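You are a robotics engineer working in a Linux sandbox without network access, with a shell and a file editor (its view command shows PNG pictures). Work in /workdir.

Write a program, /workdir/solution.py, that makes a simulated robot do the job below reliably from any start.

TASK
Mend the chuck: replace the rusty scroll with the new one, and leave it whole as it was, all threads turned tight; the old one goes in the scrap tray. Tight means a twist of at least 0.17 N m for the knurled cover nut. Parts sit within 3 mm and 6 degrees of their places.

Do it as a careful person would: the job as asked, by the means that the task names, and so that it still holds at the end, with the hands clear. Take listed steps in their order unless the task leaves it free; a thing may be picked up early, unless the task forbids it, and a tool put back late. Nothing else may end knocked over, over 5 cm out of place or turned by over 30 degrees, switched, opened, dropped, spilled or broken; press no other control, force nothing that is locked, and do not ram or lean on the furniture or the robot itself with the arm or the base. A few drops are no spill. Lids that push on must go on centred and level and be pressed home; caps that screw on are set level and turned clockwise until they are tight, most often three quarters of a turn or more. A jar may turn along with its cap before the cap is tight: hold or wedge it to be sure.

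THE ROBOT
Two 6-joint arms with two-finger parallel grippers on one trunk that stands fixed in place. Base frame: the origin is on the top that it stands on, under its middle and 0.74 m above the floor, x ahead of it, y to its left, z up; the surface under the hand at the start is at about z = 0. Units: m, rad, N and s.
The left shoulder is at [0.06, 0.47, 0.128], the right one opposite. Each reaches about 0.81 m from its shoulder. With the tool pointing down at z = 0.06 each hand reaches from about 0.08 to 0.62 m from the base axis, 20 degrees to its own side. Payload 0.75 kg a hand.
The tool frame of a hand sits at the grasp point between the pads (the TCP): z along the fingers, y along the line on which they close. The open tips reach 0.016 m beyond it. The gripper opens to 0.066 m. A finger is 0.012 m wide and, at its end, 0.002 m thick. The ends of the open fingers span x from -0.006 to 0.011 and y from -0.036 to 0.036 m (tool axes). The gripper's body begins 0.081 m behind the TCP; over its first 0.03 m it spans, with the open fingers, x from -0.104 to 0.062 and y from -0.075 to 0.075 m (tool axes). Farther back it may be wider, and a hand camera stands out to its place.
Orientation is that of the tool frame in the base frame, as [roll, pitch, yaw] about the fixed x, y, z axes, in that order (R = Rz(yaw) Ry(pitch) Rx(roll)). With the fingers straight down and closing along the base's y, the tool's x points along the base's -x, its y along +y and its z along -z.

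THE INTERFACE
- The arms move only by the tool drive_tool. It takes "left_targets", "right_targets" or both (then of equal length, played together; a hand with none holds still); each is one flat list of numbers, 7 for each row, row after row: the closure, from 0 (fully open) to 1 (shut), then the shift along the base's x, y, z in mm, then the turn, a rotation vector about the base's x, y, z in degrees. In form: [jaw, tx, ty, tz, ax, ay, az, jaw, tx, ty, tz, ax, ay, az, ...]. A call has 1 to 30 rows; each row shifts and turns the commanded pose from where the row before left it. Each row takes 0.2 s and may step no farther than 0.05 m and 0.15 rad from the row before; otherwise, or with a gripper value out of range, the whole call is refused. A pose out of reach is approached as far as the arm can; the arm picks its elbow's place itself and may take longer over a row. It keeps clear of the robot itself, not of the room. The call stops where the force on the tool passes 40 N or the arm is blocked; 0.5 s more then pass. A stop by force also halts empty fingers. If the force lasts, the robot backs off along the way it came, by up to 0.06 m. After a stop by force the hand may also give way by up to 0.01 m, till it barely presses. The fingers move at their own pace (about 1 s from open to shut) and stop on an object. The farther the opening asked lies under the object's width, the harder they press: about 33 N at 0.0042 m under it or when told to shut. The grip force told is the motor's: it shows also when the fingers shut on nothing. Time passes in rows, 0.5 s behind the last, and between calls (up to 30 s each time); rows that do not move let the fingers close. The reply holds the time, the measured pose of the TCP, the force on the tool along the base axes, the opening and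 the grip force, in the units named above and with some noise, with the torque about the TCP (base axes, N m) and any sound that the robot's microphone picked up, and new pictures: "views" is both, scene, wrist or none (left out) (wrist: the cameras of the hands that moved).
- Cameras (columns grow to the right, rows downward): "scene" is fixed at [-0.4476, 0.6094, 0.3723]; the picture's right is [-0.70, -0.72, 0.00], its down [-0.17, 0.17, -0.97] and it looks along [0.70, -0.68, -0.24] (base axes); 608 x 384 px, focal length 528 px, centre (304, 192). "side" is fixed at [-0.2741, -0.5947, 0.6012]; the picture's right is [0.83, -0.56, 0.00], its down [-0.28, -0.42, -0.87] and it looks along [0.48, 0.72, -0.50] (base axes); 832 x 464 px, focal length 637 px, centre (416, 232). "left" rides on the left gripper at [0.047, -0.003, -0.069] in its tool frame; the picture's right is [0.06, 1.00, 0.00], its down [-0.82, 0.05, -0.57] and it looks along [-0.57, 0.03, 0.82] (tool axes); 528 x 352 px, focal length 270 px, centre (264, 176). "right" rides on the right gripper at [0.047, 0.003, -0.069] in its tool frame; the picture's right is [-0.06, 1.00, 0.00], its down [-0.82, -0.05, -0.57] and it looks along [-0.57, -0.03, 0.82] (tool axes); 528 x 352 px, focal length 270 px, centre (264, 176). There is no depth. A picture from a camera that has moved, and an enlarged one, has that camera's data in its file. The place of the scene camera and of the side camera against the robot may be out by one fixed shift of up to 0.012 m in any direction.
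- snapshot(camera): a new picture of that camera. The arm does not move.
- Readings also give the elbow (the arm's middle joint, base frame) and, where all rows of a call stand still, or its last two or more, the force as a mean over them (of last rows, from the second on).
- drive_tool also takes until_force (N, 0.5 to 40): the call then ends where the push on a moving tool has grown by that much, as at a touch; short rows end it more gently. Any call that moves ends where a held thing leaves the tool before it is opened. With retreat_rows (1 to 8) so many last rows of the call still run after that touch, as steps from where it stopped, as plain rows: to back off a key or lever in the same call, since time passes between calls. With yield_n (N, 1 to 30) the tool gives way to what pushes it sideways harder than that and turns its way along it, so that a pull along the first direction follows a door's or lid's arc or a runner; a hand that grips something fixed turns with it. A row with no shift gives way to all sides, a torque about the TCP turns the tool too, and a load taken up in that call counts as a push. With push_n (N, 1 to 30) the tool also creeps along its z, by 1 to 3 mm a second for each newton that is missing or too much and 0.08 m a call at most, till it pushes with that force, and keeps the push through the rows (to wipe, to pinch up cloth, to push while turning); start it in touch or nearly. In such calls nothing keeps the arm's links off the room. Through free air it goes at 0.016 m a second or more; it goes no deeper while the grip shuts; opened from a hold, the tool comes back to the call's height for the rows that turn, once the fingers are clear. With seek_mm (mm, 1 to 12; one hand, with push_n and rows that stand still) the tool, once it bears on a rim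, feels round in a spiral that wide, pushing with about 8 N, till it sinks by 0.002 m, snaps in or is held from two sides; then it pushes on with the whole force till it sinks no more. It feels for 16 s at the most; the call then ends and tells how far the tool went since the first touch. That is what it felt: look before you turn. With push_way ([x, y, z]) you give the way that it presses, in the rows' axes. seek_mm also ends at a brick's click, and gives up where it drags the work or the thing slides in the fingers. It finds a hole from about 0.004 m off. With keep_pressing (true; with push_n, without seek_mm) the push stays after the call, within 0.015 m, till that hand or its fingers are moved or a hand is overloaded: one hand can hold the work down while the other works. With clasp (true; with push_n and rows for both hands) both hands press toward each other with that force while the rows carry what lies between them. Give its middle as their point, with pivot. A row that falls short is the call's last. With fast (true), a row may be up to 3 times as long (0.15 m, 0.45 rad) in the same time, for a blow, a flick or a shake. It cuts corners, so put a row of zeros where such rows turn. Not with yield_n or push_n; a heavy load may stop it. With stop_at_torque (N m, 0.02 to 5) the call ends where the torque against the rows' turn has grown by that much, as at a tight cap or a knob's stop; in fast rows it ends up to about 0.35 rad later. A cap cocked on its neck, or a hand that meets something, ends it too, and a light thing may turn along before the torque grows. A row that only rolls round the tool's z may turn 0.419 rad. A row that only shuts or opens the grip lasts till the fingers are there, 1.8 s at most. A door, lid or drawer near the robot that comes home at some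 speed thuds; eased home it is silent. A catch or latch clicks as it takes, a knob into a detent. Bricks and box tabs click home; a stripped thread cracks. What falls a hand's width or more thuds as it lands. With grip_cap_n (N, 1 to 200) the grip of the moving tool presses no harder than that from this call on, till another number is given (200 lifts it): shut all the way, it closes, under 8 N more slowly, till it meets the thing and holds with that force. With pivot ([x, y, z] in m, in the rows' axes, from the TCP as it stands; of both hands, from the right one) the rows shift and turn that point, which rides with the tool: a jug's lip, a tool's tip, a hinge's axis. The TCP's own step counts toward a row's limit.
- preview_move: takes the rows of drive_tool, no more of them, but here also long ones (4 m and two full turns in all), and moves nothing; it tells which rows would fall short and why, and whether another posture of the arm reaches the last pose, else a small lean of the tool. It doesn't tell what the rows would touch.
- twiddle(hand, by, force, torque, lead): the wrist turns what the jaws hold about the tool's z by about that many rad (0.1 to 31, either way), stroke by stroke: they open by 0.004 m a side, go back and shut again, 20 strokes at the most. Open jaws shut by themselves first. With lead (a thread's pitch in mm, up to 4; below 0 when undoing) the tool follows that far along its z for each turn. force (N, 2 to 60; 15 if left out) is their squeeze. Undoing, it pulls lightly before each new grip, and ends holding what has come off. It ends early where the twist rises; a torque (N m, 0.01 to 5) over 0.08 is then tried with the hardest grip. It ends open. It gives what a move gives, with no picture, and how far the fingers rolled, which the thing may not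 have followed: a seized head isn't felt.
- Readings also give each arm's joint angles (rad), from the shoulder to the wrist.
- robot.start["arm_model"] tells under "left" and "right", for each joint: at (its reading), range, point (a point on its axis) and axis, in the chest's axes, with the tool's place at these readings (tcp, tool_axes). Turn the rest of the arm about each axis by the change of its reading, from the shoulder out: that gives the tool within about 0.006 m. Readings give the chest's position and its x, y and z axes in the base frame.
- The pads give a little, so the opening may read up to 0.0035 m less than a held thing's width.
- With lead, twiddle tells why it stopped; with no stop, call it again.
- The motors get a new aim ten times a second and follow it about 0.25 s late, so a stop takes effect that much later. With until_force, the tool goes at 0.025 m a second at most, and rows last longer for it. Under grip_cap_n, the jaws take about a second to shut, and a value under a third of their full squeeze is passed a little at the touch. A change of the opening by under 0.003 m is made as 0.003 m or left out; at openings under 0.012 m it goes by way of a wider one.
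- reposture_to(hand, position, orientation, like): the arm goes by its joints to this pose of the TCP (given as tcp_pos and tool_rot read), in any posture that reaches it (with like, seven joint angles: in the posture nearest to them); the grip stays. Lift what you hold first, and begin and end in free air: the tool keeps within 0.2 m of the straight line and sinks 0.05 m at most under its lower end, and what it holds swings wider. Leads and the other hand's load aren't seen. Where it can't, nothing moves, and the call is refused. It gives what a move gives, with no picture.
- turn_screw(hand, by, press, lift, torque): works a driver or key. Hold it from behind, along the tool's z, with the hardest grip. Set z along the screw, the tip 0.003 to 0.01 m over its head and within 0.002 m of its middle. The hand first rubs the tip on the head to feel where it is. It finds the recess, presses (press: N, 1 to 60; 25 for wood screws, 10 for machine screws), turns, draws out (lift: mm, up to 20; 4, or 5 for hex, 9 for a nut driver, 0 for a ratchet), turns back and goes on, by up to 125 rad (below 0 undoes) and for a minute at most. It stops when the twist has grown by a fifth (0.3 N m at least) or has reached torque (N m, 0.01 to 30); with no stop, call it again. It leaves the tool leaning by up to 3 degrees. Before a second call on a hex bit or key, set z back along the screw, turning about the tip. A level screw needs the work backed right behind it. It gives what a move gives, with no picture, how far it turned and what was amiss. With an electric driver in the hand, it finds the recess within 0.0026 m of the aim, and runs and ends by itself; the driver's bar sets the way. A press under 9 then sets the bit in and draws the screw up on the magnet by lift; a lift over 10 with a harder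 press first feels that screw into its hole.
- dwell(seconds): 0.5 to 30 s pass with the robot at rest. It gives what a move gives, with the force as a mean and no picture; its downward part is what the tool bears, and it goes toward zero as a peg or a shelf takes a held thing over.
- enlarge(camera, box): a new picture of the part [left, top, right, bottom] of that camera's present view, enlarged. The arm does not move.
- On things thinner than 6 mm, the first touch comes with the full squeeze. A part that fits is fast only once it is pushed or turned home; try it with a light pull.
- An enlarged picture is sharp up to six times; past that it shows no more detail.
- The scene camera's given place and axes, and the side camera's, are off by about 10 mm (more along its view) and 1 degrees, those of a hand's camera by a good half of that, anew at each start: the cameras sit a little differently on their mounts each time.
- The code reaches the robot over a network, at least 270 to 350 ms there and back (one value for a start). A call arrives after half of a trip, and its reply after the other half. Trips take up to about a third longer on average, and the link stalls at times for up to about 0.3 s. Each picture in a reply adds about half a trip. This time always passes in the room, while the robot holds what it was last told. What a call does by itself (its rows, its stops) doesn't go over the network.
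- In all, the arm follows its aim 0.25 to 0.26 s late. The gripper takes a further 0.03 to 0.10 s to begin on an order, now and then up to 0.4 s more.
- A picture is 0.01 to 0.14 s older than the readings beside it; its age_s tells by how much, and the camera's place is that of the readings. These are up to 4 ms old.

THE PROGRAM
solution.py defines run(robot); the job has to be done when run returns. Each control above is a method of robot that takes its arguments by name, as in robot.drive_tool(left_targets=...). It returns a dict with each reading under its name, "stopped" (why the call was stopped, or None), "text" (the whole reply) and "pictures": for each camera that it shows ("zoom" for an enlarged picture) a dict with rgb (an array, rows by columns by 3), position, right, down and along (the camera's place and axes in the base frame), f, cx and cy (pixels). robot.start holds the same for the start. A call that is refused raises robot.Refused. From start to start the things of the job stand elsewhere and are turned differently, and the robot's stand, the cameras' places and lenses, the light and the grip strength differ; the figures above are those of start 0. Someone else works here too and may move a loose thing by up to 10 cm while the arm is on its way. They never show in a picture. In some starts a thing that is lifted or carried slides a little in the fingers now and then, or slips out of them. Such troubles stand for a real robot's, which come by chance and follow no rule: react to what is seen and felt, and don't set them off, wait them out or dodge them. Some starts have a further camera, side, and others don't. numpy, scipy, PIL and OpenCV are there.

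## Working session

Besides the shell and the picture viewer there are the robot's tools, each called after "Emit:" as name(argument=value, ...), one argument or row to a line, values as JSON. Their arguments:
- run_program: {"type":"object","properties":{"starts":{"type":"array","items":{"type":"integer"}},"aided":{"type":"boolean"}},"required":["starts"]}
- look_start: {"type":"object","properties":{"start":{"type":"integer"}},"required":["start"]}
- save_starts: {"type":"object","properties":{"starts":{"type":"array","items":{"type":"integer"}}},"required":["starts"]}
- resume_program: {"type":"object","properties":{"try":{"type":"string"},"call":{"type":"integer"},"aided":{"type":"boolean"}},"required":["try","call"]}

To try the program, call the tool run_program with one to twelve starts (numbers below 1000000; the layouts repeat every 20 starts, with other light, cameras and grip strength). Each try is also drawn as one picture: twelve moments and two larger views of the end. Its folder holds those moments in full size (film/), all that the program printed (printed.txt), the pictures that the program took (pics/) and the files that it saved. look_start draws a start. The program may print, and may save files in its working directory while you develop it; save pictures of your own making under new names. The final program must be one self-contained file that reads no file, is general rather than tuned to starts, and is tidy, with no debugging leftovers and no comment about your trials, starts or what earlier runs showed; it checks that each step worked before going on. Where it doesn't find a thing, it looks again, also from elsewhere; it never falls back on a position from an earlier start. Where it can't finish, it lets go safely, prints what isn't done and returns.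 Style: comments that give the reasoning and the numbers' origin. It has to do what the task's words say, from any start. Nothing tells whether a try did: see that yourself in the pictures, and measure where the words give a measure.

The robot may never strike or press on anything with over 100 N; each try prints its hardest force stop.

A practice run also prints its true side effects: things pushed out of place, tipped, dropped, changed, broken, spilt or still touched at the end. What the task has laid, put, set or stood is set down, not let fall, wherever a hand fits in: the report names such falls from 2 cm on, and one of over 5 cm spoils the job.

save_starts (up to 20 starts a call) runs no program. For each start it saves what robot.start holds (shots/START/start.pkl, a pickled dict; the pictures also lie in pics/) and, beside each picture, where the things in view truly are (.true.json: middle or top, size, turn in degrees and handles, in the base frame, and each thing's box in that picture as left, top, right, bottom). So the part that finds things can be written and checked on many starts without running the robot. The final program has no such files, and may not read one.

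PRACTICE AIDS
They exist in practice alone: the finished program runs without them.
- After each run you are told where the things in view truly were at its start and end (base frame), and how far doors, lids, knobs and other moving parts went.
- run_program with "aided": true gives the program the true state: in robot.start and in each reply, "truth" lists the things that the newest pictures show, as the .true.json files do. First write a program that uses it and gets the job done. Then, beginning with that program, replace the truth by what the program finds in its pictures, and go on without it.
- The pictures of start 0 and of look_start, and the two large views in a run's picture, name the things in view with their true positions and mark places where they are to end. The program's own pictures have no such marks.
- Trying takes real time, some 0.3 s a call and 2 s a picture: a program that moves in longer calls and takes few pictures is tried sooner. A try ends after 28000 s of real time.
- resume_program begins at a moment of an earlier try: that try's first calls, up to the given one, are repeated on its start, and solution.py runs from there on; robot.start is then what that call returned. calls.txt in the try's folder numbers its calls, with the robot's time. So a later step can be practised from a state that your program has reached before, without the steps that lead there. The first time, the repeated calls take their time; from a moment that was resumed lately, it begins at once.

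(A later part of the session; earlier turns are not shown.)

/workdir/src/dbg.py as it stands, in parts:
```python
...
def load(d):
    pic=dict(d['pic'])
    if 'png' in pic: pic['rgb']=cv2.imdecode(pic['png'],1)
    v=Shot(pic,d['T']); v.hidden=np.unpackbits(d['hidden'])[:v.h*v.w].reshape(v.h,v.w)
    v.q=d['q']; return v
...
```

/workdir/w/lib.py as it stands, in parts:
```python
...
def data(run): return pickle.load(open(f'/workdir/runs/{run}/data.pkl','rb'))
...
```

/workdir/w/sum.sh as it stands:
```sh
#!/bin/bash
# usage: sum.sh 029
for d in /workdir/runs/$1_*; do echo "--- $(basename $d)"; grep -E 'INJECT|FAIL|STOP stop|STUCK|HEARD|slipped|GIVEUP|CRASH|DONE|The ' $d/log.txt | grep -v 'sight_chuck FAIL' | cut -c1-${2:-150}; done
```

Emit:
run_program(
  starts=[201,202,203,204,205,206,207,208,209,210,211,212],
  aided=true,
)

```text
start 201: the program ran to its end; ended at 1941 s after 1211 calls; force stops 0; side effects: none; picture: runs/040_start201/film.png
truly, at the start (base frame, m): new scroll middle [0.203, -0.231, 0.016], turned -36.0 degrees; green back cover middle [0.17, 0.0, 0.1], turned -90.0 degrees; bevel pinion middle [0.226, 0.0, 0.077], turned 89.0 degrees; bevel pinion middle [0.142, 0.049, 0.077], turned -150.0 degrees; bevel pinion middle [0.142, -0.049, 0.077], turned 151.0 degrees; knurled cover nut middle [0.198, -0.048, 0.1], turned -90.0 degrees; knurled cover nut middle [0.198, 0.048, 0.1], turned -90.0 degrees; knurled cover nut middle [0.114, 0.0, 0.1], turned -90.0 degrees; scrap top [0.2, 0.28, 0.004], turned -90.0 degrees; leaflet middle [0.476, 0.022, 0.133], turned -77.0 degrees; scrap tray middle [0.2, 0.28, 0.016], turned -90.0 degrees; box of nitrile gloves middle [0.53, 0.48, 0.033], turned -85.0 degrees
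truly, at the end (base frame, m): new scroll middle [0.17, 0.0, 0.071], turned 22.0 degrees; green back cover middle [0.17, 0.0, 0.1], turned -90.0 degrees; bevel pinion middle [0.227, 0.0, 0.077], turned 90.0 degrees; bevel pinion middle [0.142, 0.05, 0.077], turned 30.0 degrees; bevel pinion middle [0.142, -0.049, 0.077], turned 150.0 degrees; knurled cover nut middle [0.198, -0.048, 0.1], turned -95.0 degrees; knurled cover nut middle [0.198, 0.048, 0.1], turned -120.0 degrees; knurled cover nut middle [0.114, 0.0, 0.1], turned 161.0 degrees; rusty scroll middle [0.204, 0.284, 0.02], turned -66.0 degrees; scrap top [0.2, 0.28, 0.004], turned -90.0 degrees; scrap tray middle [0.2, 0.28, 0.016], turned -90.0 degrees; lid middle [0.55, -0.56, 0.153], turned -90.0 degrees; box of nitrile gloves middle [0.53, 0.48, 0.033], turned -85.0 degrees; penetrating oil can middle [0.55, -0.56, 0.081], turned -90.0 degrees
DONE 1853s real, 46 cpu

start 202: the program ran to its end; ended at 2104 s after 1266 calls; force stops 0; side effects: none; picture: runs/040_start202/film.png
truly, at the start (base frame, m): new scroll middle [0.183, -0.228, 0.016], turned 120.0 degrees; green back cover middle [0.17, 0.0, 0.1], turned -90.0 degrees; bevel pinion middle [0.226, 0.0, 0.077], turned 89.0 degrees; bevel pinion middle [0.142, 0.049, 0.077], turned -150.0 degrees; bevel pinion middle [0.142, -0.049, 0.077], turned 151.0 degrees; knurled cover nut middle [0.198, -0.048, 0.1], turned -90.0 degrees; knurled cover nut middle [0.198, 0.048, 0.1], turned -90.0 degrees; knurled cover nut middle [0.114, 0.0, 0.1], turned -90.0 degrees; scrap top [0.2, 0.28, 0.004], turned -90.0 degrees; leaflet middle [0.413, -0.043, 0.133], turned -99.0 degrees; scrap tray middle [0.2, 0.28, 0.016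], turned -90.0 degrees
truly, at the end (base frame, m): new scroll middle [0.17, 0.0, 0.071], turned 174.0 degrees; green back cover middle [0.169, 0.0, 0.1], turned -90.0 degrees; bevel pinion middle [0.227, 0.001, 0.077], turned 90.0 degrees; bevel pinion middle [0.142, 0.05, 0.077], turned -150.0 degrees; bevel pinion middle [0.142, -0.049, 0.077], turned 150.0 degrees; knurled cover nut middle [0.198, -0.048, 0.1], turned -89.0 degrees; knurled cover nut middle [0.198, 0.048, 0.1], turned -82.0 degrees; knurled cover nut middle [0.114, 0.0, 0.1], turned -126.0 degrees; rusty scroll middle [0.202, 0.285, 0.02], turned -68.0 degrees; scrap top [0.2, 0.28, 0.004], turned -90.0 degrees; scrap tray middle [0.2, 0.28, 0.016], turned -90.0 degrees; lid middle [0.55, -0.56, 0.153], turned -90.0 degrees; box of nitrile gloves middle [0.53, 0.48, 0.033], turned -85.0 degrees; penetrating oil can middle [0.55, -0.56, 0.081], turned -90.0 degrees; leaflet middle [0.413, -0.043, 0.133], turned -99.0 degrees
DONE 1947s real, 49 cpu

start 203: the program ran to its end; ended at 2022 s after 1223 calls; force stops 0; side effects: none; picture: runs/040_start203/film.png
truly, at the start (base frame, m): new scroll middle [0.22, -0.183, 0.016], turned -11.0 degrees; green back cover middle [0.17, 0.0, 0.1], turned -90.0 degrees; bevel pinion middle [0.226, 0.0, 0.077], turned 89.0 degrees; bevel pinion middle [0.142, 0.049, 0.077], turned -150.0 degrees; bevel pinion middle [0.142, -0.049, 0.077], turned 151.0 degrees; knurled cover nut middle [0.198, -0.048, 0.1], turned -90.0 degrees; knurled cover nut middle [0.198, 0.048, 0.1], turned -90.0 degrees; knurled cover nut middle [0.114, 0.0, 0.1], turned -90.0 degrees; scrap top [0.2, 0.28, 0.004], turned -90.0 degrees; leaflet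 middle [0.428, 0.113, 0.133], turned -95.0 degrees; scrap tray middle [0.2, 0.28, 0.016], turned -90.0 degrees; box of nitrile gloves middle [0.53, 0.48, 0.033], turned -85.0 degrees
truly, at the end (base frame, m): new scroll middle [0.17, 0.0, 0.071], turned 7.0 degrees; green back cover middle [0.17, 0.001, 0.1], turned -90.0 degrees; bevel pinion middle [0.227, 0.0, 0.077], turned -89.0 degrees; bevel pinion middle [0.142, 0.05, 0.077], turned -150.0 degrees; bevel pinion middle [0.141, -0.049, 0.077], turned 150.0 degrees; knurled cover nut middle [0.198, -0.048, 0.1], turned 60.0 degrees; knurled cover nut middle [0.198, 0.048, 0.1], turned -8.0 degrees; knurled cover nut middle [0.114, 0.0, 0.1], turned 122.0 degrees; rusty scroll middle [0.206, 0.286, 0.02], turned -65.0 degrees; scrap top [0.2, 0.28, 0.004], turned -90.0 degrees; scrap tray middle [0.2, 0.28, 0.016], turned -90.0 degrees; leaflet middle [0.428, 0.113, 0.133], turned -95.0 degrees; lid middle [0.55, -0.56, 0.153], turned -90.0 degrees; box of nitrile gloves middle [0.53, 0.48, 0.033], turned -85.0 degrees; penetrating oil can middle [0.55, -0.56, 0.081], turned -90.0 degrees
DONE 1893s real, 46 cpu

start 204: the program ran to its end; ended at 1956 s after 1191 calls; force stops 0; side effects: none; picture: runs/040_start204/film.png
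truly, at the start (base frame, m): new scroll middle [0.233, -0.188, 0.016], turned 141.0 degrees; green back cover middle [0.17, -0.05, 0.1], turned -90.0 degrees; bevel pinion middle [0.226, -0.05, 0.077], turned 89.0 degrees; bevel pinion middle [0.142, -0.001, 0.077], turned -150.0 degrees; bevel pinion middle [0.142, -0.099, 0.077], turned 151.0 degrees; knurled cover nut middle [0.198, -0.098, 0.1], turned -90.0 degrees; knurled cover nut middle [0.198, -0.002, 0.1], turned -90.0 degrees; knurled cover nut middle [0.114, -0.05, 0.1], turned -90.0 degrees; scrap top [0.2, 0.23, 0.004], turned -90.0 degrees; leaflet middle [0.459, -0.068, 0.133], turned -80.0 degrees; scrap tray middle [0.2, 0.23, 0.016], turned -90.0 degrees
truly, at the end (base frame, m): new scroll middle [0.17, -0.05, 0.071], turned 18.0 degrees; green back cover middle [0.171, -0.05, 0.1], turned -90.0 degrees; bevel pinion middle [0.227, -0.05, 0.077], turned 90.0 degrees; bevel pinion middle [0.142, 0.0, 0.077], turned -150.0 degrees; bevel pinion middle [0.142, -0.099, 0.077], turned 150.0 degrees; knurled cover nut middle [0.198, -0.098, 0.1], turned 84.0 degrees; knurled cover nut middle [0.198, -0.002, 0.1], turned 172.0 degrees; knurled cover nut middle [0.115, -0.05, 0.1], turned -85.0 degrees; rusty scroll middle [0.206, 0.236, 0.02], turned -69.0 degrees; scrap top [0.2, 0.23, 0.004], turned -90.0 degrees; scrap tray middle [0.2, 0.23, 0.016], turned -90.0 degrees; box of nitrile gloves middle [0.53, 0.43, 0.033], turned -85.0 degrees; lid middle [0.55, -0.61, 0.153], turned -90.0 degrees; leaflet middle [0.459, -0.068, 0.133], turned -80.0 degrees; penetrating oil can middle [0.55, -0.61, 0.081], turned -90.0 degrees
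DONE 1820s real, 43 cpu

start 205: the program ran to its end; ended at 1955 s after 1197 calls; force stops 0; side effects: none; picture: runs/040_start205/film.png
truly, at the start (base frame, m): new scroll middle [0.256, -0.43, 0.016], turned -180.0 degrees; green back cover middle [0.17, -0.1, 0.1], turned -90.0 degrees; bevel pinion middle [0.226, -0.1, 0.077], turned 89.0 degrees; bevel pinion middle [0.142, -0.051, 0.077], turned -150.0 degrees; bevel pinion middle [0.142, -0.149, 0.077], turned 151.0 degrees; knurled cover nut middle [0.198, -0.148, 0.1], turned -90.0 degrees; knurled cover nut middle [0.198, -0.052, 0.1], turned -90.0 degrees; knurled cover nut middle [0.115, -0.1, 0.1], turned -90.0 degrees; scrap top [0.2, 0.18, 0.004], turned -90.0 degrees; box of nitrile gloves middle [0.53, 0.38, 0.033], turned -85.0 degrees; lid middle [0.55, -0.66, 0.153], turned -90.0 degrees; penetrating oil can middle [0.55, -0.66, 0.081], turned -90.0 degrees; leaflet middle [0.449, -0.125, 0.133], turned -87.0 degrees
truly, at the end (base frame, m): new scroll middle [0.17, -0.1, 0.071], turned -117.0 degrees; green back cover middle [0.171, -0.1, 0.1], turned -90.0 degrees; bevel pinion middle [0.227, -0.099, 0.077], turned 90.0 degrees; bevel pinion middle [0.142, -0.05, 0.077], turned -150.0 degrees; bevel pinion middle [0.141, -0.149, 0.077], turned 150.0 degrees; knurled cover nut middle [0.198, -0.148, 0.1], turned -119.0 degrees; knurled cover nut middle [0.198, -0.052, 0.1], turned -120.0 degrees; knurled cover nut middle [0.115, -0.1, 0.1], turned 164.0 degrees; rusty scroll middle [0.203, 0.182, 0.02], turned -74.0 degrees; scrap top [0.2, 0.18, 0.004], turned -90.0 degrees; scrap tray middle [0.2, 0.18, 0.016], turned -90.0 degrees; leaflet middle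 [0.449, -0.125, 0.133], turned -87.0 degrees; box of nitrile gloves middle [0.53, 0.38, 0.033], turned -85.0 degrees; lid middle [0.55, -0.66, 0.153], turned -90.0 degrees
DONE 1846s real, 45 cpu

start 206: the program ran to its end; ended at 1984 s after 1201 calls; force stops 0; side effects: none; picture: runs/040_start206/film.png
truly, at the start (base frame, m): new scroll middle [0.197, -0.258, 0.016], turned -77.0 degrees; green back cover middle [0.17, -0.05, 0.1], turned -90.0 degrees; bevel pinion middle [0.226, -0.05, 0.077], turned 89.0 degrees; bevel pinion middle [0.142, -0.001, 0.077], turned -150.0 degrees; bevel pinion middle [0.142, -0.099, 0.077], turned 151.0 degrees; knurled cover nut middle [0.198, -0.098, 0.1], turned -90.0 degrees; knurled cover nut middle [0.198, -0.002, 0.1], turned -90.0 degrees; knurled cover nut middle [0.115, -0.05, 0.1], turned -90.0 degrees; scrap top [0.2, 0.23, 0.004], turned -90.0 degrees; leaflet middle [0.457, -0.157, 0.133], turned -109.0 degrees; scrap tray middle [0.2, 0.23, 0.016], turned -90.0 degrees
truly, at the end (base frame, m): new scroll middle [0.17, -0.05, 0.071], turned -19.0 degrees; green back cover middle [0.171, -0.051, 0.1], turned -90.0 degrees; bevel pinion middle [0.226, -0.05, 0.077], turned 90.0 degrees; bevel pinion middle [0.142, 0.0, 0.077], turned -151.0 degrees; bevel pinion middle [0.142, -0.099, 0.077], turned 150.0 degrees; knurled cover nut middle [0.198, -0.098, 0.1], turned 164.0 degrees; knurled cover nut middle [0.198, -0.002, 0.1], turned 139.0 degrees; knurled cover nut middle [0.115, -0.05, 0.1], turned -87.0 degrees; rusty scroll middle [0.209, 0.228, 0.02], turned -74.0 degrees; scrap top [0.2, 0.23, 0.004], turned -90.0 degrees; scrap tray middle [0.2, 0.23, 0.016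], turned -90.0 degrees; box of nitrile gloves middle [0.53, 0.43, 0.033], turned -85.0 degrees; leaflet middle [0.457, -0.157, 0.133], turned -109.0 degrees; lid middle [0.55, -0.61, 0.153], turned -90.0 degrees; penetrating oil can middle [0.55, -0.61, 0.081], turned -90.0 degrees
DONE 1910s real, 45 cpu

start 207: the program ran to its end; ended at 2078 s after 1283 calls; force stops 0; side effects: none; picture: runs/040_start207/film.png
truly, at the start (base frame, m): new scroll middle [0.142, -0.202, 0.016], turned 15.0 degrees; green back cover middle [0.17, 0.0, 0.1], turned -90.0 degrees; bevel pinion middle [0.226, 0.0, 0.077], turned 89.0 degrees; bevel pinion middle [0.142, 0.049, 0.077], turned -150.0 degrees; bevel pinion middle [0.142, -0.049, 0.077], turned 151.0 degrees; knurled cover nut middle [0.198, -0.048, 0.1], turned -90.0 degrees; knurled cover nut middle [0.198, 0.048, 0.1], turned -90.0 degrees; knurled cover nut middle [0.114, 0.0, 0.1], turned -90.0 degrees; scrap top [0.2, 0.28, 0.004], turned -90.0 degrees; leaflet middle [0.42, -0.051, 0.133], turned -93.0 degrees; scrap tray middle [0.2, 0.28, 0.016], turned -90.0 degrees
truly, at the end (base frame, m): new scroll middle [0.17, 0.0, 0.071], turned 60.0 degrees; green back cover middle [0.169, 0.001, 0.1], turned -90.0 degrees; bevel pinion middle [0.227, 0.0, 0.077], turned 90.0 degrees; bevel pinion middle [0.142, 0.05, 0.077], turned 29.0 degrees; bevel pinion middle [0.141, -0.049, 0.077], turned 149.0 degrees; knurled cover nut middle [0.198, -0.048, 0.1], turned 108.0 degrees; knurled cover nut middle [0.198, 0.048, 0.1], turned -150.0 degrees; knurled cover nut middle [0.115, 0.0, 0.1], turned -180.0 degrees; rusty scroll middle [0.209, 0.283, 0.02], turned -67.0 degrees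; scrap top [0.2, 0.28, 0.004], turned -90.0 degrees; scrap tray middle [0.2, 0.28, 0.016], turned -90.0 degrees; lid middle [0.55, -0.56, 0.153], turned -90.0 degrees; box of nitrile gloves middle [0.53, 0.48, 0.033], turned -85.0 degrees; penetrating oil can middle [0.55, -0.56, 0.081], turned -90.0 degrees; leaflet middle [0.42, -0.051, 0.133], turned -93.0 degrees
DONE 1973s real, 56 cpu

start 208: the program ran to its end; ended at 1913 s after 1181 calls; force stops 0; side effects: none; picture: runs/040_start208/film.png
truly, at the start (base frame, m): new scroll middle [0.258, -0.315, 0.016], turned -37.0 degrees; green back cover middle [0.17, -0.05, 0.1], turned -90.0 degrees; bevel pinion middle [0.226, -0.05, 0.077], turned 89.0 degrees; bevel pinion middle [0.142, -0.001, 0.077], turned -150.0 degrees; bevel pinion middle [0.142, -0.099, 0.077], turned 151.0 degrees; knurled cover nut middle [0.198, -0.098, 0.1], turned -90.0 degrees; knurled cover nut middle [0.198, -0.002, 0.1], turned -90.0 degrees; knurled cover nut middle [0.115, -0.05, 0.1], turned -90.0 degrees; scrap top [0.2, 0.23, 0.004], turned -90.0 degrees; leaflet middle [0.46, 0.001, 0.133], turned -82.0 degrees; scrap tray middle [0.2, 0.23, 0.016], turned -90.0 degrees; lid middle [0.55, -0.61, 0.153], turned -90.0 degrees; penetrating oil can middle [0.55, -0.61, 0.081], turned -90.0 degrees
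truly, at the end (base frame, m): new scroll middle [0.17, -0.05, 0.071], turned -39.0 degrees; green back cover middle [0.171, -0.05, 0.1], turned -90.0 degrees; bevel pinion middle [0.227, -0.05, 0.077], turned 90.0 degrees; bevel pinion middle [0.142, 0.0, 0.077], turned -151.0 degrees; bevel pinion middle [0.142, -0.099, 0.077], turned 150.0 degrees; knurled cover nut middle [0.198, -0.098, 0.1], turned -100.0 degrees; knurled cover nut middle [0.198, -0.002, 0.1], turned -117.0 degrees; knurled cover nut middle [0.115, -0.05, 0.1], turned 168.0 degrees; rusty scroll middle [0.202, 0.23, 0.02], turned -69.0 degrees; scrap top [0.2, 0.23, 0.004], turned -90.0 degrees; scrap tray middle [0.2, 0.23, 0.016], turned -90.0 degrees; box of nitrile gloves middle [0.53, 0.43, 0.033], turned -85.0 degrees; lid middle [0.55, -0.61, 0.153], turned -90.0 degrees
DONE 1783s real, 49 cpu

start 209: the program ran to its end; ended at 2030 s after 1237 calls; force stops 0; side effects: none; picture: runs/040_start209/film.png
truly, at the start (base frame, m): new scroll middle [0.18, -0.218, 0.016], turned -102.0 degrees; green back cover middle [0.17, 0.0, 0.1], turned -90.0 degrees; bevel pinion middle [0.226, 0.0, 0.077], turned 89.0 degrees; bevel pinion middle [0.142, 0.049, 0.077], turned -150.0 degrees; bevel pinion middle [0.142, -0.049, 0.077], turned 151.0 degrees; knurled cover nut middle [0.198, -0.048, 0.1], turned -90.0 degrees; knurled cover nut middle [0.198, 0.048, 0.1], turned -90.0 degrees; knurled cover nut middle [0.114, 0.0, 0.1], turned -90.0 degrees; scrap top [0.2, 0.28, 0.004], turned -90.0 degrees; leaflet middle [0.447, 0.054, 0.133], turned -79.0 degrees; scrap tray middle [0.2, 0.28, 0.016], turned -90.0 degrees; box of nitrile gloves middle [0.53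, 0.48, 0.033], turned -85.0 degrees
truly, at the end (base frame, m): new scroll middle [0.17, 0.0, 0.071], turned -50.0 degrees; green back cover middle [0.17, 0.0, 0.1], turned -90.0 degrees; bevel pinion middle [0.227, 0.0, 0.077], turned -90.0 degrees; bevel pinion middle [0.142, 0.05, 0.077], turned -150.0 degrees; bevel pinion middle [0.142, -0.049, 0.077], turned -30.0 degrees; knurled cover nut middle [0.198, -0.048, 0.1], turned -147.0 degrees; knurled cover nut middle [0.198, 0.048, 0.1], turned -92.0 degrees; knurled cover nut middle [0.114, 0.0, 0.1], turned -111.0 degrees; rusty scroll middle [0.204, 0.281, 0.02], turned -64.0 degrees; scrap top [0.2, 0.28, 0.004], turned -90.0 degrees; scrap tray middle [0.2, 0.28, 0.016], turned -90.0 degrees; lid middle [0.55, -0.56, 0.153], turned -90.0 degrees; box of nitrile gloves middle [0.53, 0.48, 0.033], turned -85.0 degrees; penetrating oil can middle [0.55, -0.56, 0.081], turned -90.0 degrees
DONE 1914s real, 44 cpu

start 210: the program ran to its end; ended at 2243 s after 1379 calls; force stops 0; side effects: none; picture: runs/040_start210/film.png
truly, at the start (base frame, m): new scroll middle [0.214, -0.189, 0.016], turned 118.0 degrees; green back cover middle [0.17, 0.0, 0.1], turned -90.0 degrees; bevel pinion middle [0.226, 0.0, 0.077], turned 89.0 degrees; bevel pinion middle [0.142, 0.049, 0.077], turned -150.0 degrees; bevel pinion middle [0.142, -0.049, 0.077], turned 151.0 degrees; knurled cover nut middle [0.198, -0.048, 0.1], turned -90.0 degrees; knurled cover nut middle [0.198, 0.048, 0.1], turned -90.0 degrees; knurled cover nut middle [0.114, 0.0, 0.1], turned -90.0 degrees; scrap top [0.2, 0.28, 0.004], turned -90.0 degrees; leaflet middle [0.472, 0.085, 0.133], turned -102.0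 degrees; scrap tray middle [0.2, 0.28, 0.016], turned -90.0 degrees
truly, at the end (base frame, m): new scroll middle [0.17, 0.0, 0.071], turned 173.0 degrees; green back cover middle [0.17, 0.001, 0.1], turned -90.0 degrees; bevel pinion middle [0.227, 0.0, 0.077], turned 90.0 degrees; bevel pinion middle [0.142, 0.05, 0.077], turned -150.0 degrees; bevel pinion middle [0.141, -0.049, 0.077], turned 150.0 degrees; knurled cover nut middle [0.198, -0.048, 0.1], turned 82.0 degrees; knurled cover nut middle [0.198, 0.048, 0.1], turned 172.0 degrees; knurled cover nut middle [0.114, 0.0, 0.1], turned -98.0 degrees; rusty scroll middle [0.2, 0.288, 0.02], turned -63.0 degrees; scrap top [0.2, 0.28, 0.004], turned -90.0 degrees; scrap tray middle [0.2, 0.28, 0.016], turned -90.0 degrees; box of nitrile gloves middle [0.53, 0.48, 0.033], turned -85.0 degrees; leaflet middle [0.472, 0.085, 0.133], turned -102.0 degrees
DONE 2055s real, 52 cpu

start 211: the program ran to its end; ended at 1923 s after 1183 calls; force stops 0; side effects: none; picture: runs/040_start211/film.png
truly, at the start (base frame, m): new scroll middle [0.098, -0.245, 0.016], turned -179.0 degrees; green back cover middle [0.17, 0.0, 0.1], turned -90.0 degrees; bevel pinion middle [0.226, 0.0, 0.077], turned 89.0 degrees; bevel pinion middle [0.142, 0.049, 0.077], turned -150.0 degrees; bevel pinion middle [0.142, -0.049, 0.077], turned 151.0 degrees; knurled cover nut middle [0.198, -0.048, 0.1], turned -90.0 degrees; knurled cover nut middle [0.198, 0.048, 0.1], turned -90.0 degrees; knurled cover nut middle [0.114, 0.0, 0.1], turned -90.0 degrees; scrap top [0.2, 0.28, 0.004], turned -90.0 degrees; leaflet middle [0.431, -0.059, 0.133], turned -73.0 degrees; scrap tray middle [0.2, 0.28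, 0.016], turned -90.0 degrees
truly, at the end (base frame, m): new scroll middle [0.17, 0.0, 0.071], turned -83.0 degrees; green back cover middle [0.17, 0.001, 0.1], turned -90.0 degrees; bevel pinion middle [0.227, 0.001, 0.077], turned 91.0 degrees; bevel pinion middle [0.141, 0.049, 0.077], turned -150.0 degrees; bevel pinion middle [0.142, -0.049, 0.077], turned 150.0 degrees; knurled cover nut middle [0.198, -0.048, 0.1], turned -131.0 degrees; knurled cover nut middle [0.198, 0.048, 0.1], turned -120.0 degrees; knurled cover nut middle [0.114, 0.0, 0.1], turned -89.0 degrees; rusty scroll middle [0.207, 0.28, 0.02], turned -64.0 degrees; scrap top [0.2, 0.28, 0.004], turned -90.0 degrees; scrap tray middle [0.2, 0.28, 0.016], turned -90.0 degrees; lid middle [0.55, -0.56, 0.153], turned -90.0 degrees; box of nitrile gloves middle [0.53, 0.48, 0.033], turned -85.0 degrees; penetrating oil can middle [0.55, -0.56, 0.081], turned -90.0 degrees; leaflet middle [0.431, -0.059, 0.133], turned -73.0 degrees
DONE 1882s real, 47 cpu

start 212: the program ran to its end; ended at 1992 s after 1209 calls; force stops 0; side effects: none; picture: runs/040_start212/film.png
truly, at the start (base frame, m): new scroll middle [0.16, -0.34, 0.016], turned 170.0 degrees; green back cover middle [0.12, -0.1, 0.1], turned -90.0 degrees; bevel pinion middle [0.176, -0.1, 0.077], turned 89.0 degrees; bevel pinion middle [0.092, -0.051, 0.077], turned -150.0 degrees; bevel pinion middle [0.092, -0.149, 0.077], turned 151.0 degrees; knurled cover nut middle [0.148, -0.148, 0.1], turned -90.0 degrees; knurled cover nut middle [0.148, -0.052, 0.1], turned -90.0 degrees; knurled cover nut middle [0.065, -0.1, 0.1], turned -90.0 degrees; scrap top [0.15, 0.18, 0.004], turned -90.0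 degrees; leaflet middle [0.351, -0.187, 0.133], turned -95.0 degrees; box of nitrile gloves middle [0.48, 0.38, 0.033], turned -85.0 degrees; lid middle [0.5, -0.66, 0.153], turned -90.0 degrees
truly, at the end (base frame, m): new scroll middle [0.12, -0.1, 0.071], turned -103.0 degrees; green back cover middle [0.119, -0.1, 0.1], turned -90.0 degrees; bevel pinion middle [0.177, -0.099, 0.077], turned 90.0 degrees; bevel pinion middle [0.091, -0.051, 0.077], turned -150.0 degrees; bevel pinion middle [0.091, -0.149, 0.077], turned 150.0 degrees; knurled cover nut middle [0.148, -0.148, 0.1], turned -25.0 degrees; knurled cover nut middle [0.148, -0.052, 0.1], turned -152.0 degrees; knurled cover nut middle [0.065, -0.1, 0.1], turned 55.0 degrees; rusty scroll middle [0.156, 0.178, 0.02], turned -81.0 degrees; scrap top [0.15, 0.179, 0.004], turned -90.0 degrees; leaflet middle [0.351, -0.187, 0.133], turned -95.0 degrees; box of nitrile gloves middle [0.48, 0.38, 0.033], turned -85.0 degrees; scrap tray middle [0.15, 0.179, 0.016], turned -90.0 degrees; lid middle [0.5, -0.66, 0.153], turned -90.0 degrees; penetrating oil can middle [0.5, -0.66, 0.081], turned -90.0 degrees
DONE 1858s real, 59 cpu
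```

```bash
cd /workdir; w/sum.sh 040 170; grep -h 'release' runs/040_start212/log.txt | cut -c1-150; grep -h tighten runs/040_*/log.txt | grep drag | cut -c1-140
```

```text
--- 040_start201
 1941 #1211  DONE 1853s real, 46 cpu
--- 040_start202
 2104 #1266  DONE 1947s real, 49 cpu
--- 040_start203
 1110 #651  enter FAIL
 2022 #1223  DONE 1893s real, 46 cpu
--- 040_start204
 1956 #1191  DONE 1820s real, 43 cpu
--- 040_start205
 1954 #1197  DONE 1846s real, 45 cpu
--- 040_start206
 1984 #1201  DONE 1910s real, 45 cpu
--- 040_start207
 1378 #873      descend FAIL e[-0.5 -1.7 -3.9 -0.6  0.1 -0.2] F[-0.5  1.9 -4.2]
 1750 #1091   inspect third nut FAIL pic72 s0.40/117 [224.4 -167.7 0.0 y-26 t0.0] true [ 291 -182    8] y-9 t0 d
 1772 #1098   inspect third nut FAIL pic74 s0.47/38 [194.8 185.5 6.5 y-104 t56.1] true [198  48 100] y-150 t0 d
 2078 #1283  DONE 1973s real, 56 cpu
--- 040_start208
 1219 #758   inspect cover FAIL pic58 s0.25/115 [104.1 -232.1 0.0 y-9 t0.0] true [ 132 -283   12] y-96 t0 d
 1913 #1181  DONE 1783s real, 49 cpu
--- 040_start209
 2030 #1237  DONE 1914s real, 44 cpu
--- 040_start210
 2243 #1379  DONE 2055s real, 52 cpu
--- 040_start211
 1923 #1183  DONE 1882s real, 47 cpu
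--- 040_start212
 1038 #601  pick FAIL w0.0000 g23
 1992 #1209  DONE 1858s real, 59 cpu
  343 #188   release strain [-2.  6.  0. -1. -2.  0.] relax [-0.2  0.1  0.1] open [ 0.  -0.2 -0.1]
  524 #294   release strain [ -0.   7.   3.   4. -14.  -3.] relax [ 0.  -0.1  0.1] open [-0.2  0.5  0.1]
  706 #404   release strain [ -8.  13.   0.   8. -15.  -8.] relax [-0.1  0.   0. ] open [ 0.4 -0.3 -0.1]
  762 #436   release strain [-0.  9.  0.  1. -8. -5.] relax [ 0.  -0.1  0. ] open [ 1.3 -0.1  0.1]
  825 #474   release strain [-5.  9.  4. -4.  1.  2.] relax [ 0.1 -0.1  0. ] open [ 1.2 -0.5 -0.1]
  889 #510   release strain [-1. 14.  0.  2. -3. -1.] relax [0.  0.2 0. ] open [0.4 0.2 0.2]
  939 #545   release strain [ -0.   9.   4.   3. -10.  -7.] relax [0.3 0.5 0.3] open [0.4 0.3 0.1]
 1013 #589    release strain [ 1.  0.  7.  0. -9.  6.] relax [ 0.1 -0.4  0.1] open [-0.3 -0.1  0. ]
 1112 #659  release strain [16. 10.  8.  4.  5.  3.] relax [ 0.  -0.1  0.1] open [0.  0.1 0.3]
 1185 #704  release strain [-3.  4.  1. -1. -6. -5.] relax [-0.1  0.1 -0.1] open [0.1 0.1 0.1]
 1254 #754  release strain [  2.   4.  -2.  12. -13.  -3.] relax [ 0.  -0.1  0. ] open [ 0.6 -1.6 -1.3]
 1327 #809  release strain [16.  4.  5.  2.  4.  4.] relax [ 0.   0.1 -0.1] open [-0.1  0.  -0.2]
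 1385 #847  release strain [ 1.  9.  0.  2. -4. -3.] relax [-0.1  0.   0. ] open [ 0.2  0.5 -0.5]
 1504 #942   tighten drag 0.08 Tz [-0.03, -0.08, 0.44, 0.46, 0.45, 0.37, 0.35, 0.3, 0.22]
 1723 #1076   tighten drag 0.11 Tz [0.05, 0.1, 0.44, 0.39, 0.41, 0.2, 0.26, 0.31, 0.35]
 1931 #1206   tighten drag 0.08 Tz [-0.09, 0.0, 0.33, 0.25, 0.26, 0.28, 0.38, 0.43, 0.41]
 1601 #970   tighten drag 0.10 Tz [-0.09, -0.08, 0.34, 0.4, 0.41, 0.43, 0.45, 0.45, 0.21]
 1867 #1135   tighten drag 0.10 Tz [0.03, 0.0, 0.3, 0.25, 0.28, 0.34, 0.44, 0.46, 0.47]
 2093 #1261   tighten drag 0.12 Tz [-0.09, -0.08, 0.28, 0.29, 0.35, 0.41, 0.5, 0.53, 0.45]
 1598 #972   tighten drag 0.10 Tz [0.04, 0.02, 0.37, 0.37, 0.36, 0.35, 0.3, 0.3, 0.29]
 1805 #1096   tighten drag 0.08 Tz [-0.06, -0.02, 0.3, 0.32, 0.03, 0.26, 0.26, 0.36, 0.46]
 2012 #1218   tighten drag 0.10 Tz [-0.1, -0.1, 0.43, 0.4, 0.35, 0.33, 0.29, 0.23, 0.22]
 1516 #933   tighten drag 0.09 Tz [-0.08, -0.02, 0.41, 0.43, 0.44, 0.4, 0.33, 0.3, 0.27]
 1744 #1066   tighten drag 0.09 Tz [0.08, 0.04, 0.44, 0.39, 0.43, 0.28, 0.3, 0.36, 0.46]
 1946 #1186   tighten drag 0.10 Tz [-0.01, 0.02, 0.39, 0.37, 0.34, 0.33, 0.26, 0.35, 0.4]
 1504 #944   tighten drag 0.10 Tz [-0.07, 0.08, 0.43, 0.48, 0.36, 0.37, 0.32, 0.23, 0.25]
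 1726 #1068   tighten drag 0.10 Tz [0.02, 0.04, 0.44, 0.42, 0.24, 0.32, 0.38, 0.43, 0.49]
 1946 #1192   tighten drag 0.11 Tz [-0.09, -0.12, 0.36, 0.36, 0.3, 0.25, 0.24, 0.39, 0.44]
 1545 #949   tighten drag 0.11 Tz [0.04, 0.07, 0.27, 0.24, 0.38, 0.48, 0.48, 0.52, 0.48]
 1769 #1075   tighten drag 0.09 Tz [0.06, 0.13, 0.38, 0.35, 0.35, 0.29, 0.22, 0.29, 0.42]
 1974 #1196   tighten drag 0.12 Tz [0.04, 0.06, 0.27, 0.34, 0.39, 0.41, 0.35, 0.38, 0.27]
 1520 #956   tighten drag 0.10 Tz [-0.04, -0.02, 0.23, 0.29, 0.33, 0.37, 0.4, 0.41, 0.48]
 1741 #1085   tighten drag 0.10 Tz [-0.05, -0.03, 0.29, 0.46, 0.38, 0.4, 0.35, 0.3, 0.27]
 2067 #1278   tighten drag 0.11 Tz [0.04, -0.04, 0.33, 0.34, 0.33, 0.19, 0.26, 0.32, 0.37]
 1485 #928   tighten drag 0.09 Tz [-0.02, -0.01, 0.43, 0.39, 0.35, 0.31, 0.25, 0.25, 0.26]
 1708 #1055   tighten drag 0.09 Tz [0.07, 0.06, 0.32, 0.28, 0.26, 0.23, 0.26, 0.34, 0.4]
 1904 #1176   tighten drag 0.08 Tz [0.01, -0.01, 0.42, 0.41, 0.4, 0.35, 0.28, 0.33, 0.29]
 1591 #979   tighten drag 0.10 Tz [-0.09, -0.1, 0.38, 0.37, 0.32, 0.37, 0.29, 0.33, 0.42]
 1816 #1108   tighten drag 0.12 Tz [0.06, 0.0, 0.43, 0.48, 0.44, 0.41, 0.47, 0.29, 0.33]
 2020 #1232   tighten drag 0.09 Tz [-0.04, -0.04, 0.27, 0.31, 0.43, 0.39, 0.34, 0.33, 0.32]
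 1790 #1110   tighten drag 0.08 Tz [-0.09, -0.03, 0.38, 0.4, 0.4, 0.38, 0.38, 0.29, 0.29]
 2022 #1243   tighten drag 0.10 Tz [-0.03, 0.02, 0.27, 0.22, 0.23, 0.37, 0.36, 0.31, 0.42]
 2233 #1374   tighten drag 0.08 Tz [-0.05, -0.05, 0.43, 0.36, 0.38, 0.35, 0.32, 0.29, 0.31]
 1502 #929   tighten drag 0.11 Tz [-0.07, -0.04, 0.46, 0.43, 0.47, 0.43, 0.41, 0.37, 0.32]
 1704 #1052   tighten drag 0.13 Tz [0.1, 0.08, 0.36, 0.43, 0.43, 0.4, 0.38, 0.29, 0.32]
 1913 #1178   tighten drag 0.11 Tz [0.04, 0.01, 0.33, 0.3, 0.4, 0.44, 0.49, 0.57, 0.51]
 1586 #968   tighten drag 0.09 Tz [-0.05, 0.06, 0.31, 0.26, 0.18, 0.2, 0.27, 0.45, 0.43]
 1780 #1085   tighten drag 0.10 Tz [-0.04, -0.02, 0.32, 0.34, 0.3, 0.25, 0.21, 0.3, 0.38]
 1982 #1204   tighten drag 0.08 Tz [-0.06, 0.01, 0.35, 0.28, 0.28, 0.27, 0.24, 0.34, 0.4]
```

View /workdir/runs/040_start212/film.png

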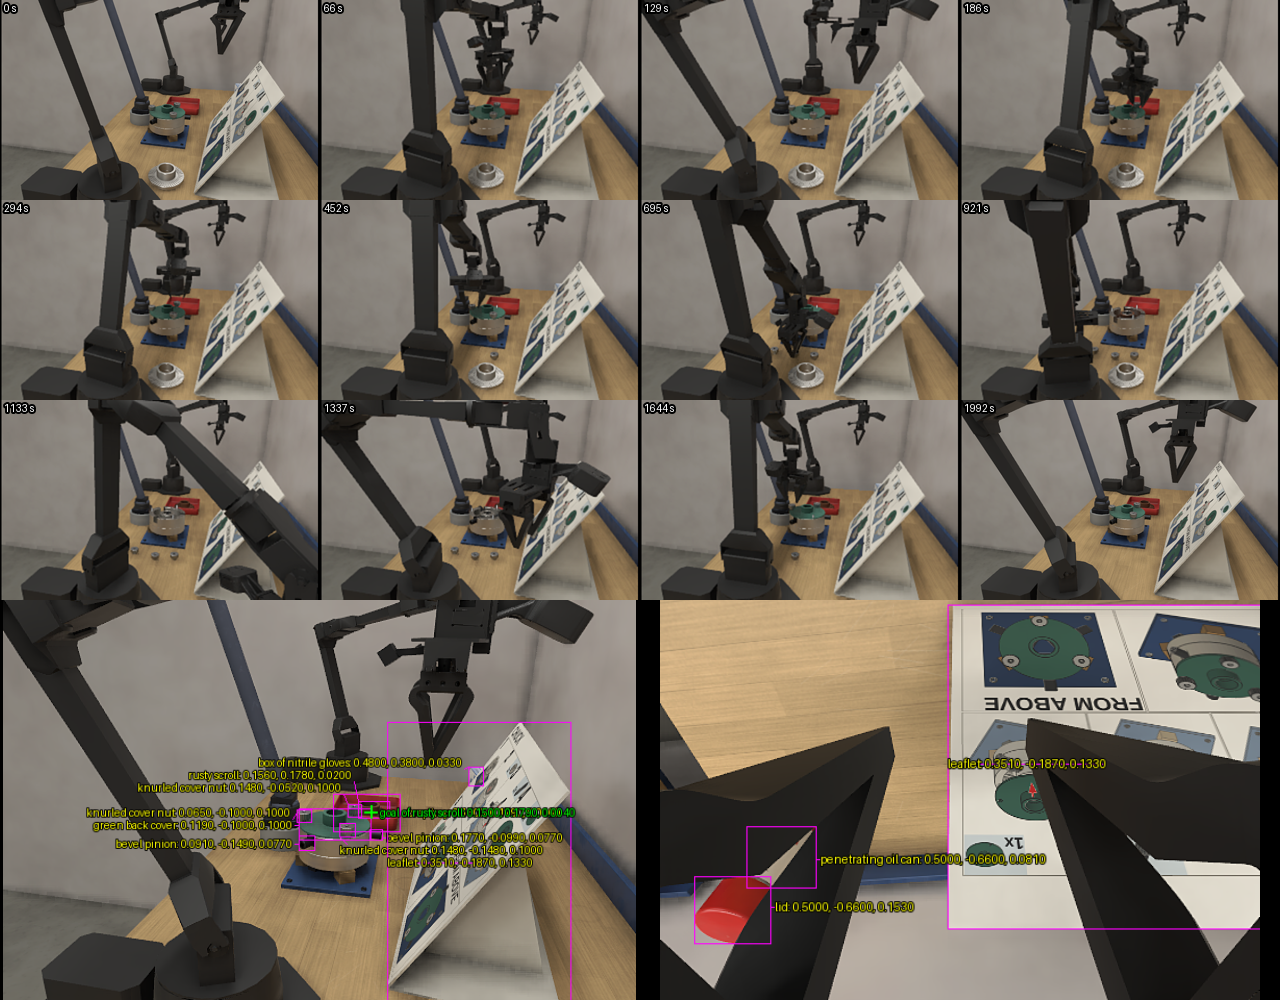

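```bash
cd /workdir; mkdir -p src_040; cp src/*.py src_040/; cat src/[a-f]_*.py > solution.py; python3 w/lint.py solution.py; grep -n -i -E 'truth|pickle|open\(|start [0-9]|trial' solution.py; sed -n '/== 1[0-9] /,$p' runs/040_start210/log.txt | grep -v -E 'release|touch|stroke' | cut -c1-170 | head -60
```

```text
unused globals {'run'}
unused members {'__init__'}
unknown attrs {('table', 'mean')}
unused locals nut_outline {'eye'}
unused locals grasps {'self'}
long [] 1657
 1016 #603  == 10 fit the new scroll cp call 603
 1026 #607   inspect new scroll ok pic42 s0.82/175 [227.8 -190.9 -0.1 y-0 t0.2] true [ 214 -189   16] y118 t0 d[-0.  -0.1 -0.2]
 1042 #622    measure_held pic43 s0.80/144 rel [ 2.7 -0.1 30. ] -0.1 [227.7 -193.1 22.0 y0 t0.4] true [ 215 -191   38] y118 t0
 1048 #624   measure_held pic44 s0.74/137 rel [ 3.4 -0.1 29.4] -0.7 [187.4 -1.3 113.6 y56 t1.3] true [171  -1 129] y173 t0
 1079 #652  enter ok
 1087 #658  seated new scroll ok pic45 s0.80/172 d[ 0.4  1.3 -1.7] true [170   0  71] y173 t0
 1087 #658  == 11 fit the first pinion cp call 658
 1095 #661   inspect first pinion ok pic46 s0.97/90 [336.4 -182.5 7.6 y137 t2.9] true [ 323 -179    9] y58 t93 d[-0.5  0.2 -1.6]
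 1114 #678    measure_held pic47 s0.93/54 rel [-18.9  -0.5   9.1] 0.2 [334.8 -184.2 30.8 y137 t2.8] true [ 322 -181   31] y57 t93
 1120 #680   measure_held pic48 s0.73/52 rel [-18.6  -0.3   8.3] 0.2 [243.3 -3.0 129.1 y179 t0.2] true [226  -1 129] y88 t90
 1137 #695  enter ok
 1144 #701  seated first pinion ok pic49 s0.63/90 d[-0.6  0.3 -0.8] true [227   0  77] y90 t90
 1144 #701  == 12 fit the second pinion cp call 701
 1156 #705   inspect second pinion ok pic50 s0.96/90 [185.5 -287.2 8.9 y-86 t2.8] true [ 174 -286    9] y-165 t93 d[ 1.6  0.  -0.3]
 1172 #720    measure_held pic51 s0.86/57 rel [-16.1  -0.1   9.5] -0.3 [185.6 -286.9 33.1 y-86 t2.7] true [ 174 -286   32] y-165 t93
 1187 #723   measure_held pic52 s0.80/56 rel [-16.1   0.    9.4] -0.4 [155.7 47.4 115.2 y-61 t1.1] true [138  47 116] y-147 t91
 1213 #747  enter ok
 1221 #753  seated second pinion ok pic53 s0.78/90 d[-0.9  0.9 -0.8] true [142  50  77] y-150 t90
 1221 #753  == 13 fit the third pinion cp call 753
 1230 #756   inspect third pinion ok pic54 s0.98/90 [307.2 -264.9 8.0 y9 t3.0] true [ 294 -262    9] y94 t93 d[ 1.7 -2.6 -1.2]
 1245 #770    measure_held pic55 s0.88/57 rel [-16.7  -0.1   9.2] -0.1 [307.0 -267.0 32.6 y9 t2.9] true [ 295 -264   33] y94 t93
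 1252 #772   measure_held pic56 s0.75/56 rel [-16.6  -0.2   9. ] -0.2 [158.1 -49.2 127.3 y59 t0.2] true [142 -50 127] y149 t90
 1269 #787  enter ok
 1277 #793  seated third pinion ok pic57 s0.70/90 d[-0.6  0.8 -0.4] true [141 -49  77] y150 t90
 1277 #793  == 14 fit the cover cp call 793
 1284 #796   inspect cover ok pic58 s0.92/178 [72.3 -232.2 1.8 y-1 t0.1] true [  60 -233   12] y-90 t0 d[ 0.4 -0.2  1.8]
 1297 #808    measure_held pic59 s0.96/156 rel [ 2.5 -0.  23.7] 0.3 [72.9 -233.6 24.5 y-1 t0.3] true [  61 -235   35] y-90 t0
 1304 #810   measure_held pic60 s0.93/156 rel [ 2.5 -0.  23.7] 0.2 [185.5 -2.3 116.4 y-1 t0.7] true [169  -2 128] y-90 t1
 1324 #828  enter ok
 1332 #834  seated cover ok pic61 s0.86/176 d[-0.1  0.7 -0.5] true [170   1 100] y-90 t0
 1332 #834  == 15 screw on and tighten the first nut cp call 834
 1345 #840   inspect first nut ok pic63 s0.81/104 [370.8 -156.2 -0.0 y-0 t0.3] true [ 357 -152    8] y85 t0 d[ 82.6 -35.6  -0. ]
 1359 #851    measure_held pic63 s0.81/104 rel [ 4.8  0.  19.3] -28.9 [371.1 -155.7 21.9 y1 t0.3] true [ 357 -152    8] y85 t0
 1359 #851  free_spot [368.0 -176.0 0.0 y-2 t0.3]
 1361 #852   measure_held pic63 s0.81/104 rel [ 4.8  0.  19.3] -28.9 [370.7 -175.6 28.1 y-1 t0.3] true [ 357 -152    8] y85 t0
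 1391 #873   inspect first nut ok pic64 s0.86/104 [371.2 -176.0 -4.3 y-2 t0.1] true [ 358 -171    8] y82 t0 d[-0.5 -0.9 -4.3]
 1405 #885    measure_held pic65 s0.59/75 rel [-2.4 -0.  18.2] 15.2 [371.7 -175.4 20.3 y-2 t0.5] true [ 359 -171   30] y81 t1
 1405 #885  free_spot [368.0 -176.0 0.0 y-78 t0.0]
 1422 #889   measure_held pic66 s0.56/75 rel [-2.2 -0.1 18.2] 14.6 [371.9 -176.6 29.1 y-79 t0.9] true [ 359 -173   38] y4 t1
 1456 #908   inspect first nut ok pic67 s0.80/104 [369.0 -176.3 -3.5 y-78 t0.1] true [ 356 -172    8] y5 t0 d[ 0.6 -0.7 -3.5]
 1473 #923    measure_held pic68 s0.53/75 rel [-1.6 -0.  18.2] 14.4 [370.0 -176.3 21.2 y-78 t0.3] true [ 357 -172   31] y5 t0
 1473 #923  free_spot [360.0 -184.0 0.0 y-155 t0.0]
 1490 #927   measure_held pic69 s0.64/76 rel [-2.  -0.  18.4] 15.0 [363.5 -185.4 27.7 y-156 t0.6] true [ 351 -182   37] y-72 t1
 1524 #945   inspect first nut ok pic70 s0.69/104 [362.4 -184.3 -2.4 y-155 t0.1] true [ 349 -180    8] y-72 t0 d[ 0.8 -0.7 -2.4]
 1548 #961    measure_held pic71 s0.24/79 rel [ 5.6  0.  20.5] -14.8 [365.5 -188.0 19.2 y-155 t0.1] true [ 355 -182   30] y-74 t1
 1548 #961  free_spot [360.0 -200.0 0.0 y-156 t0.1]
 1552 #963   measure_held pic72 s0.22/78 rel [ 5.6  0.  20.5] -14.8 [360.7 -199.0 27.8 y-156 t0.1] true [ 350 -193   39] y-75 t1
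 1577 #982   inspect first nut ok pic73 s0.87/104 [363.1 -197.3 -2.4 y-155 t0.1] true [ 349 -193    8] y-75 t0 d[ 3.3  2.3 -2.4]
 1594 #996    measure_held pic74 s0.67/75 rel [ 1.1 -0.  16.6] -0.1 [361.6 -197.2 21.9 y-155 t0.2] true [ 349 -193   30] y-75 t0
 1607 #999    measure_held pic75 s0.71/75 rel [ 1.3  0.  16.4] -0.4 [218.5 45.3 123.3 y116 t0.6] true [200  46 131] y-164 t0
 1625 #1015   enter ok
 1633 #1019   holds_down ok [0.1 0.1 0.1] [ -3.7 -11.1 -20.4]
 1790 #1110   tighten drag 0.08 Tz [-0.09, -0.03, 0.38, 0.4, 0.4, 0.38, 0.38, 0.29, 0.29]
 1792 #1113   seated first nut ok pic76 s0.88/104 d[-0.8 -1.9  1.4] true [198  48 100] y172 t0
 1792 #1113  == 16 screw on and tighten the second nut cp call 1113
 1800 #1116   inspect second nut ok pic77 s0.82/104 [89.1 -127.4 -0.4 y87 t0.1] true [  75 -129    8] y108 t0 d[ 0.6  0.4 -0.4]
 1814 #1129    measure_held pic78 s0.71/76 rel [ 1.2  0.  17.5] -1.1 [88.4 -127.7 22.5 y86 t1.2] true [  74 -129   30] y108 t0
 1823 #1132    measure_held pic79 s0.79/75 rel [ 1.7  0.  16.9] -1.6 [130.0 0.6 121.7 y-97 t0.7] true [113  -1 129] y-76 t1
 1858 #1150    measure_held pic80 s0.78/74 rel [ 2.1  0.  15.5] 0.6 [131.6 1.5 99.3 y-97 t0.8] true [115   0 106] y-78 t0
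 1858 #1150   enter ok
```

```bash
cd /workdir; cat w/lib.py | head -40; python3 - <<'E'
import pickle,numpy as np,cv2
D,x=pickle.load(open('runs/040_start210/data.pkl','rb'))
h=x['heights']; b=x['bare']
im=cv2.applyColorMap((np.clip(h/0.27,0,1)*255).astype(np.uint8),cv2.COLORMAP_JET); im[b&(h<0.003)]=(200,200,200)
im=cv2.resize(im,None,fx=3,fy=3,interpolation=cv2.INTER_NEAREST)
for p in [(0.3708,-0.156),(0.368,-0.176),(0.36,-0.2)]:
    cv2.circle(im,(int((p[1]+0.88)/0.004*3),int((p[0]+0.16)/0.004*3)),9,(0,0,0),1)
pics=[cv2.imdecode(D[i]['pic']['png'],1)[...,::-1] for i in (63,64)]
out=np.zeros((660+352,1140,3),np.uint8); out[:660]=im[::-1,::-1]; out[660:,:528]=pics[0]; out[660:,528:1056]=pics[1]
cv2.imwrite('w/h210.png',out)
E
```

```text
import sys,glob; sys.path.insert(0,'/workdir/w')
from mont import mont
for f in sorted(glob.glob('/workdir/src/[a-f]_*.py'))+['/workdir/src/dbg.py']: exec(compile(open(f).read(),f,'exec'))
def data(run): return pickle.load(open(f'/workdir/runs/{run}/data.pkl','rb'))
KINDS={'nut':NUT,'cover':COVER,'pinion':PINION,'new scroll':SCROLL,'rusty scroll':SCROLL}
print=builtins.print
```

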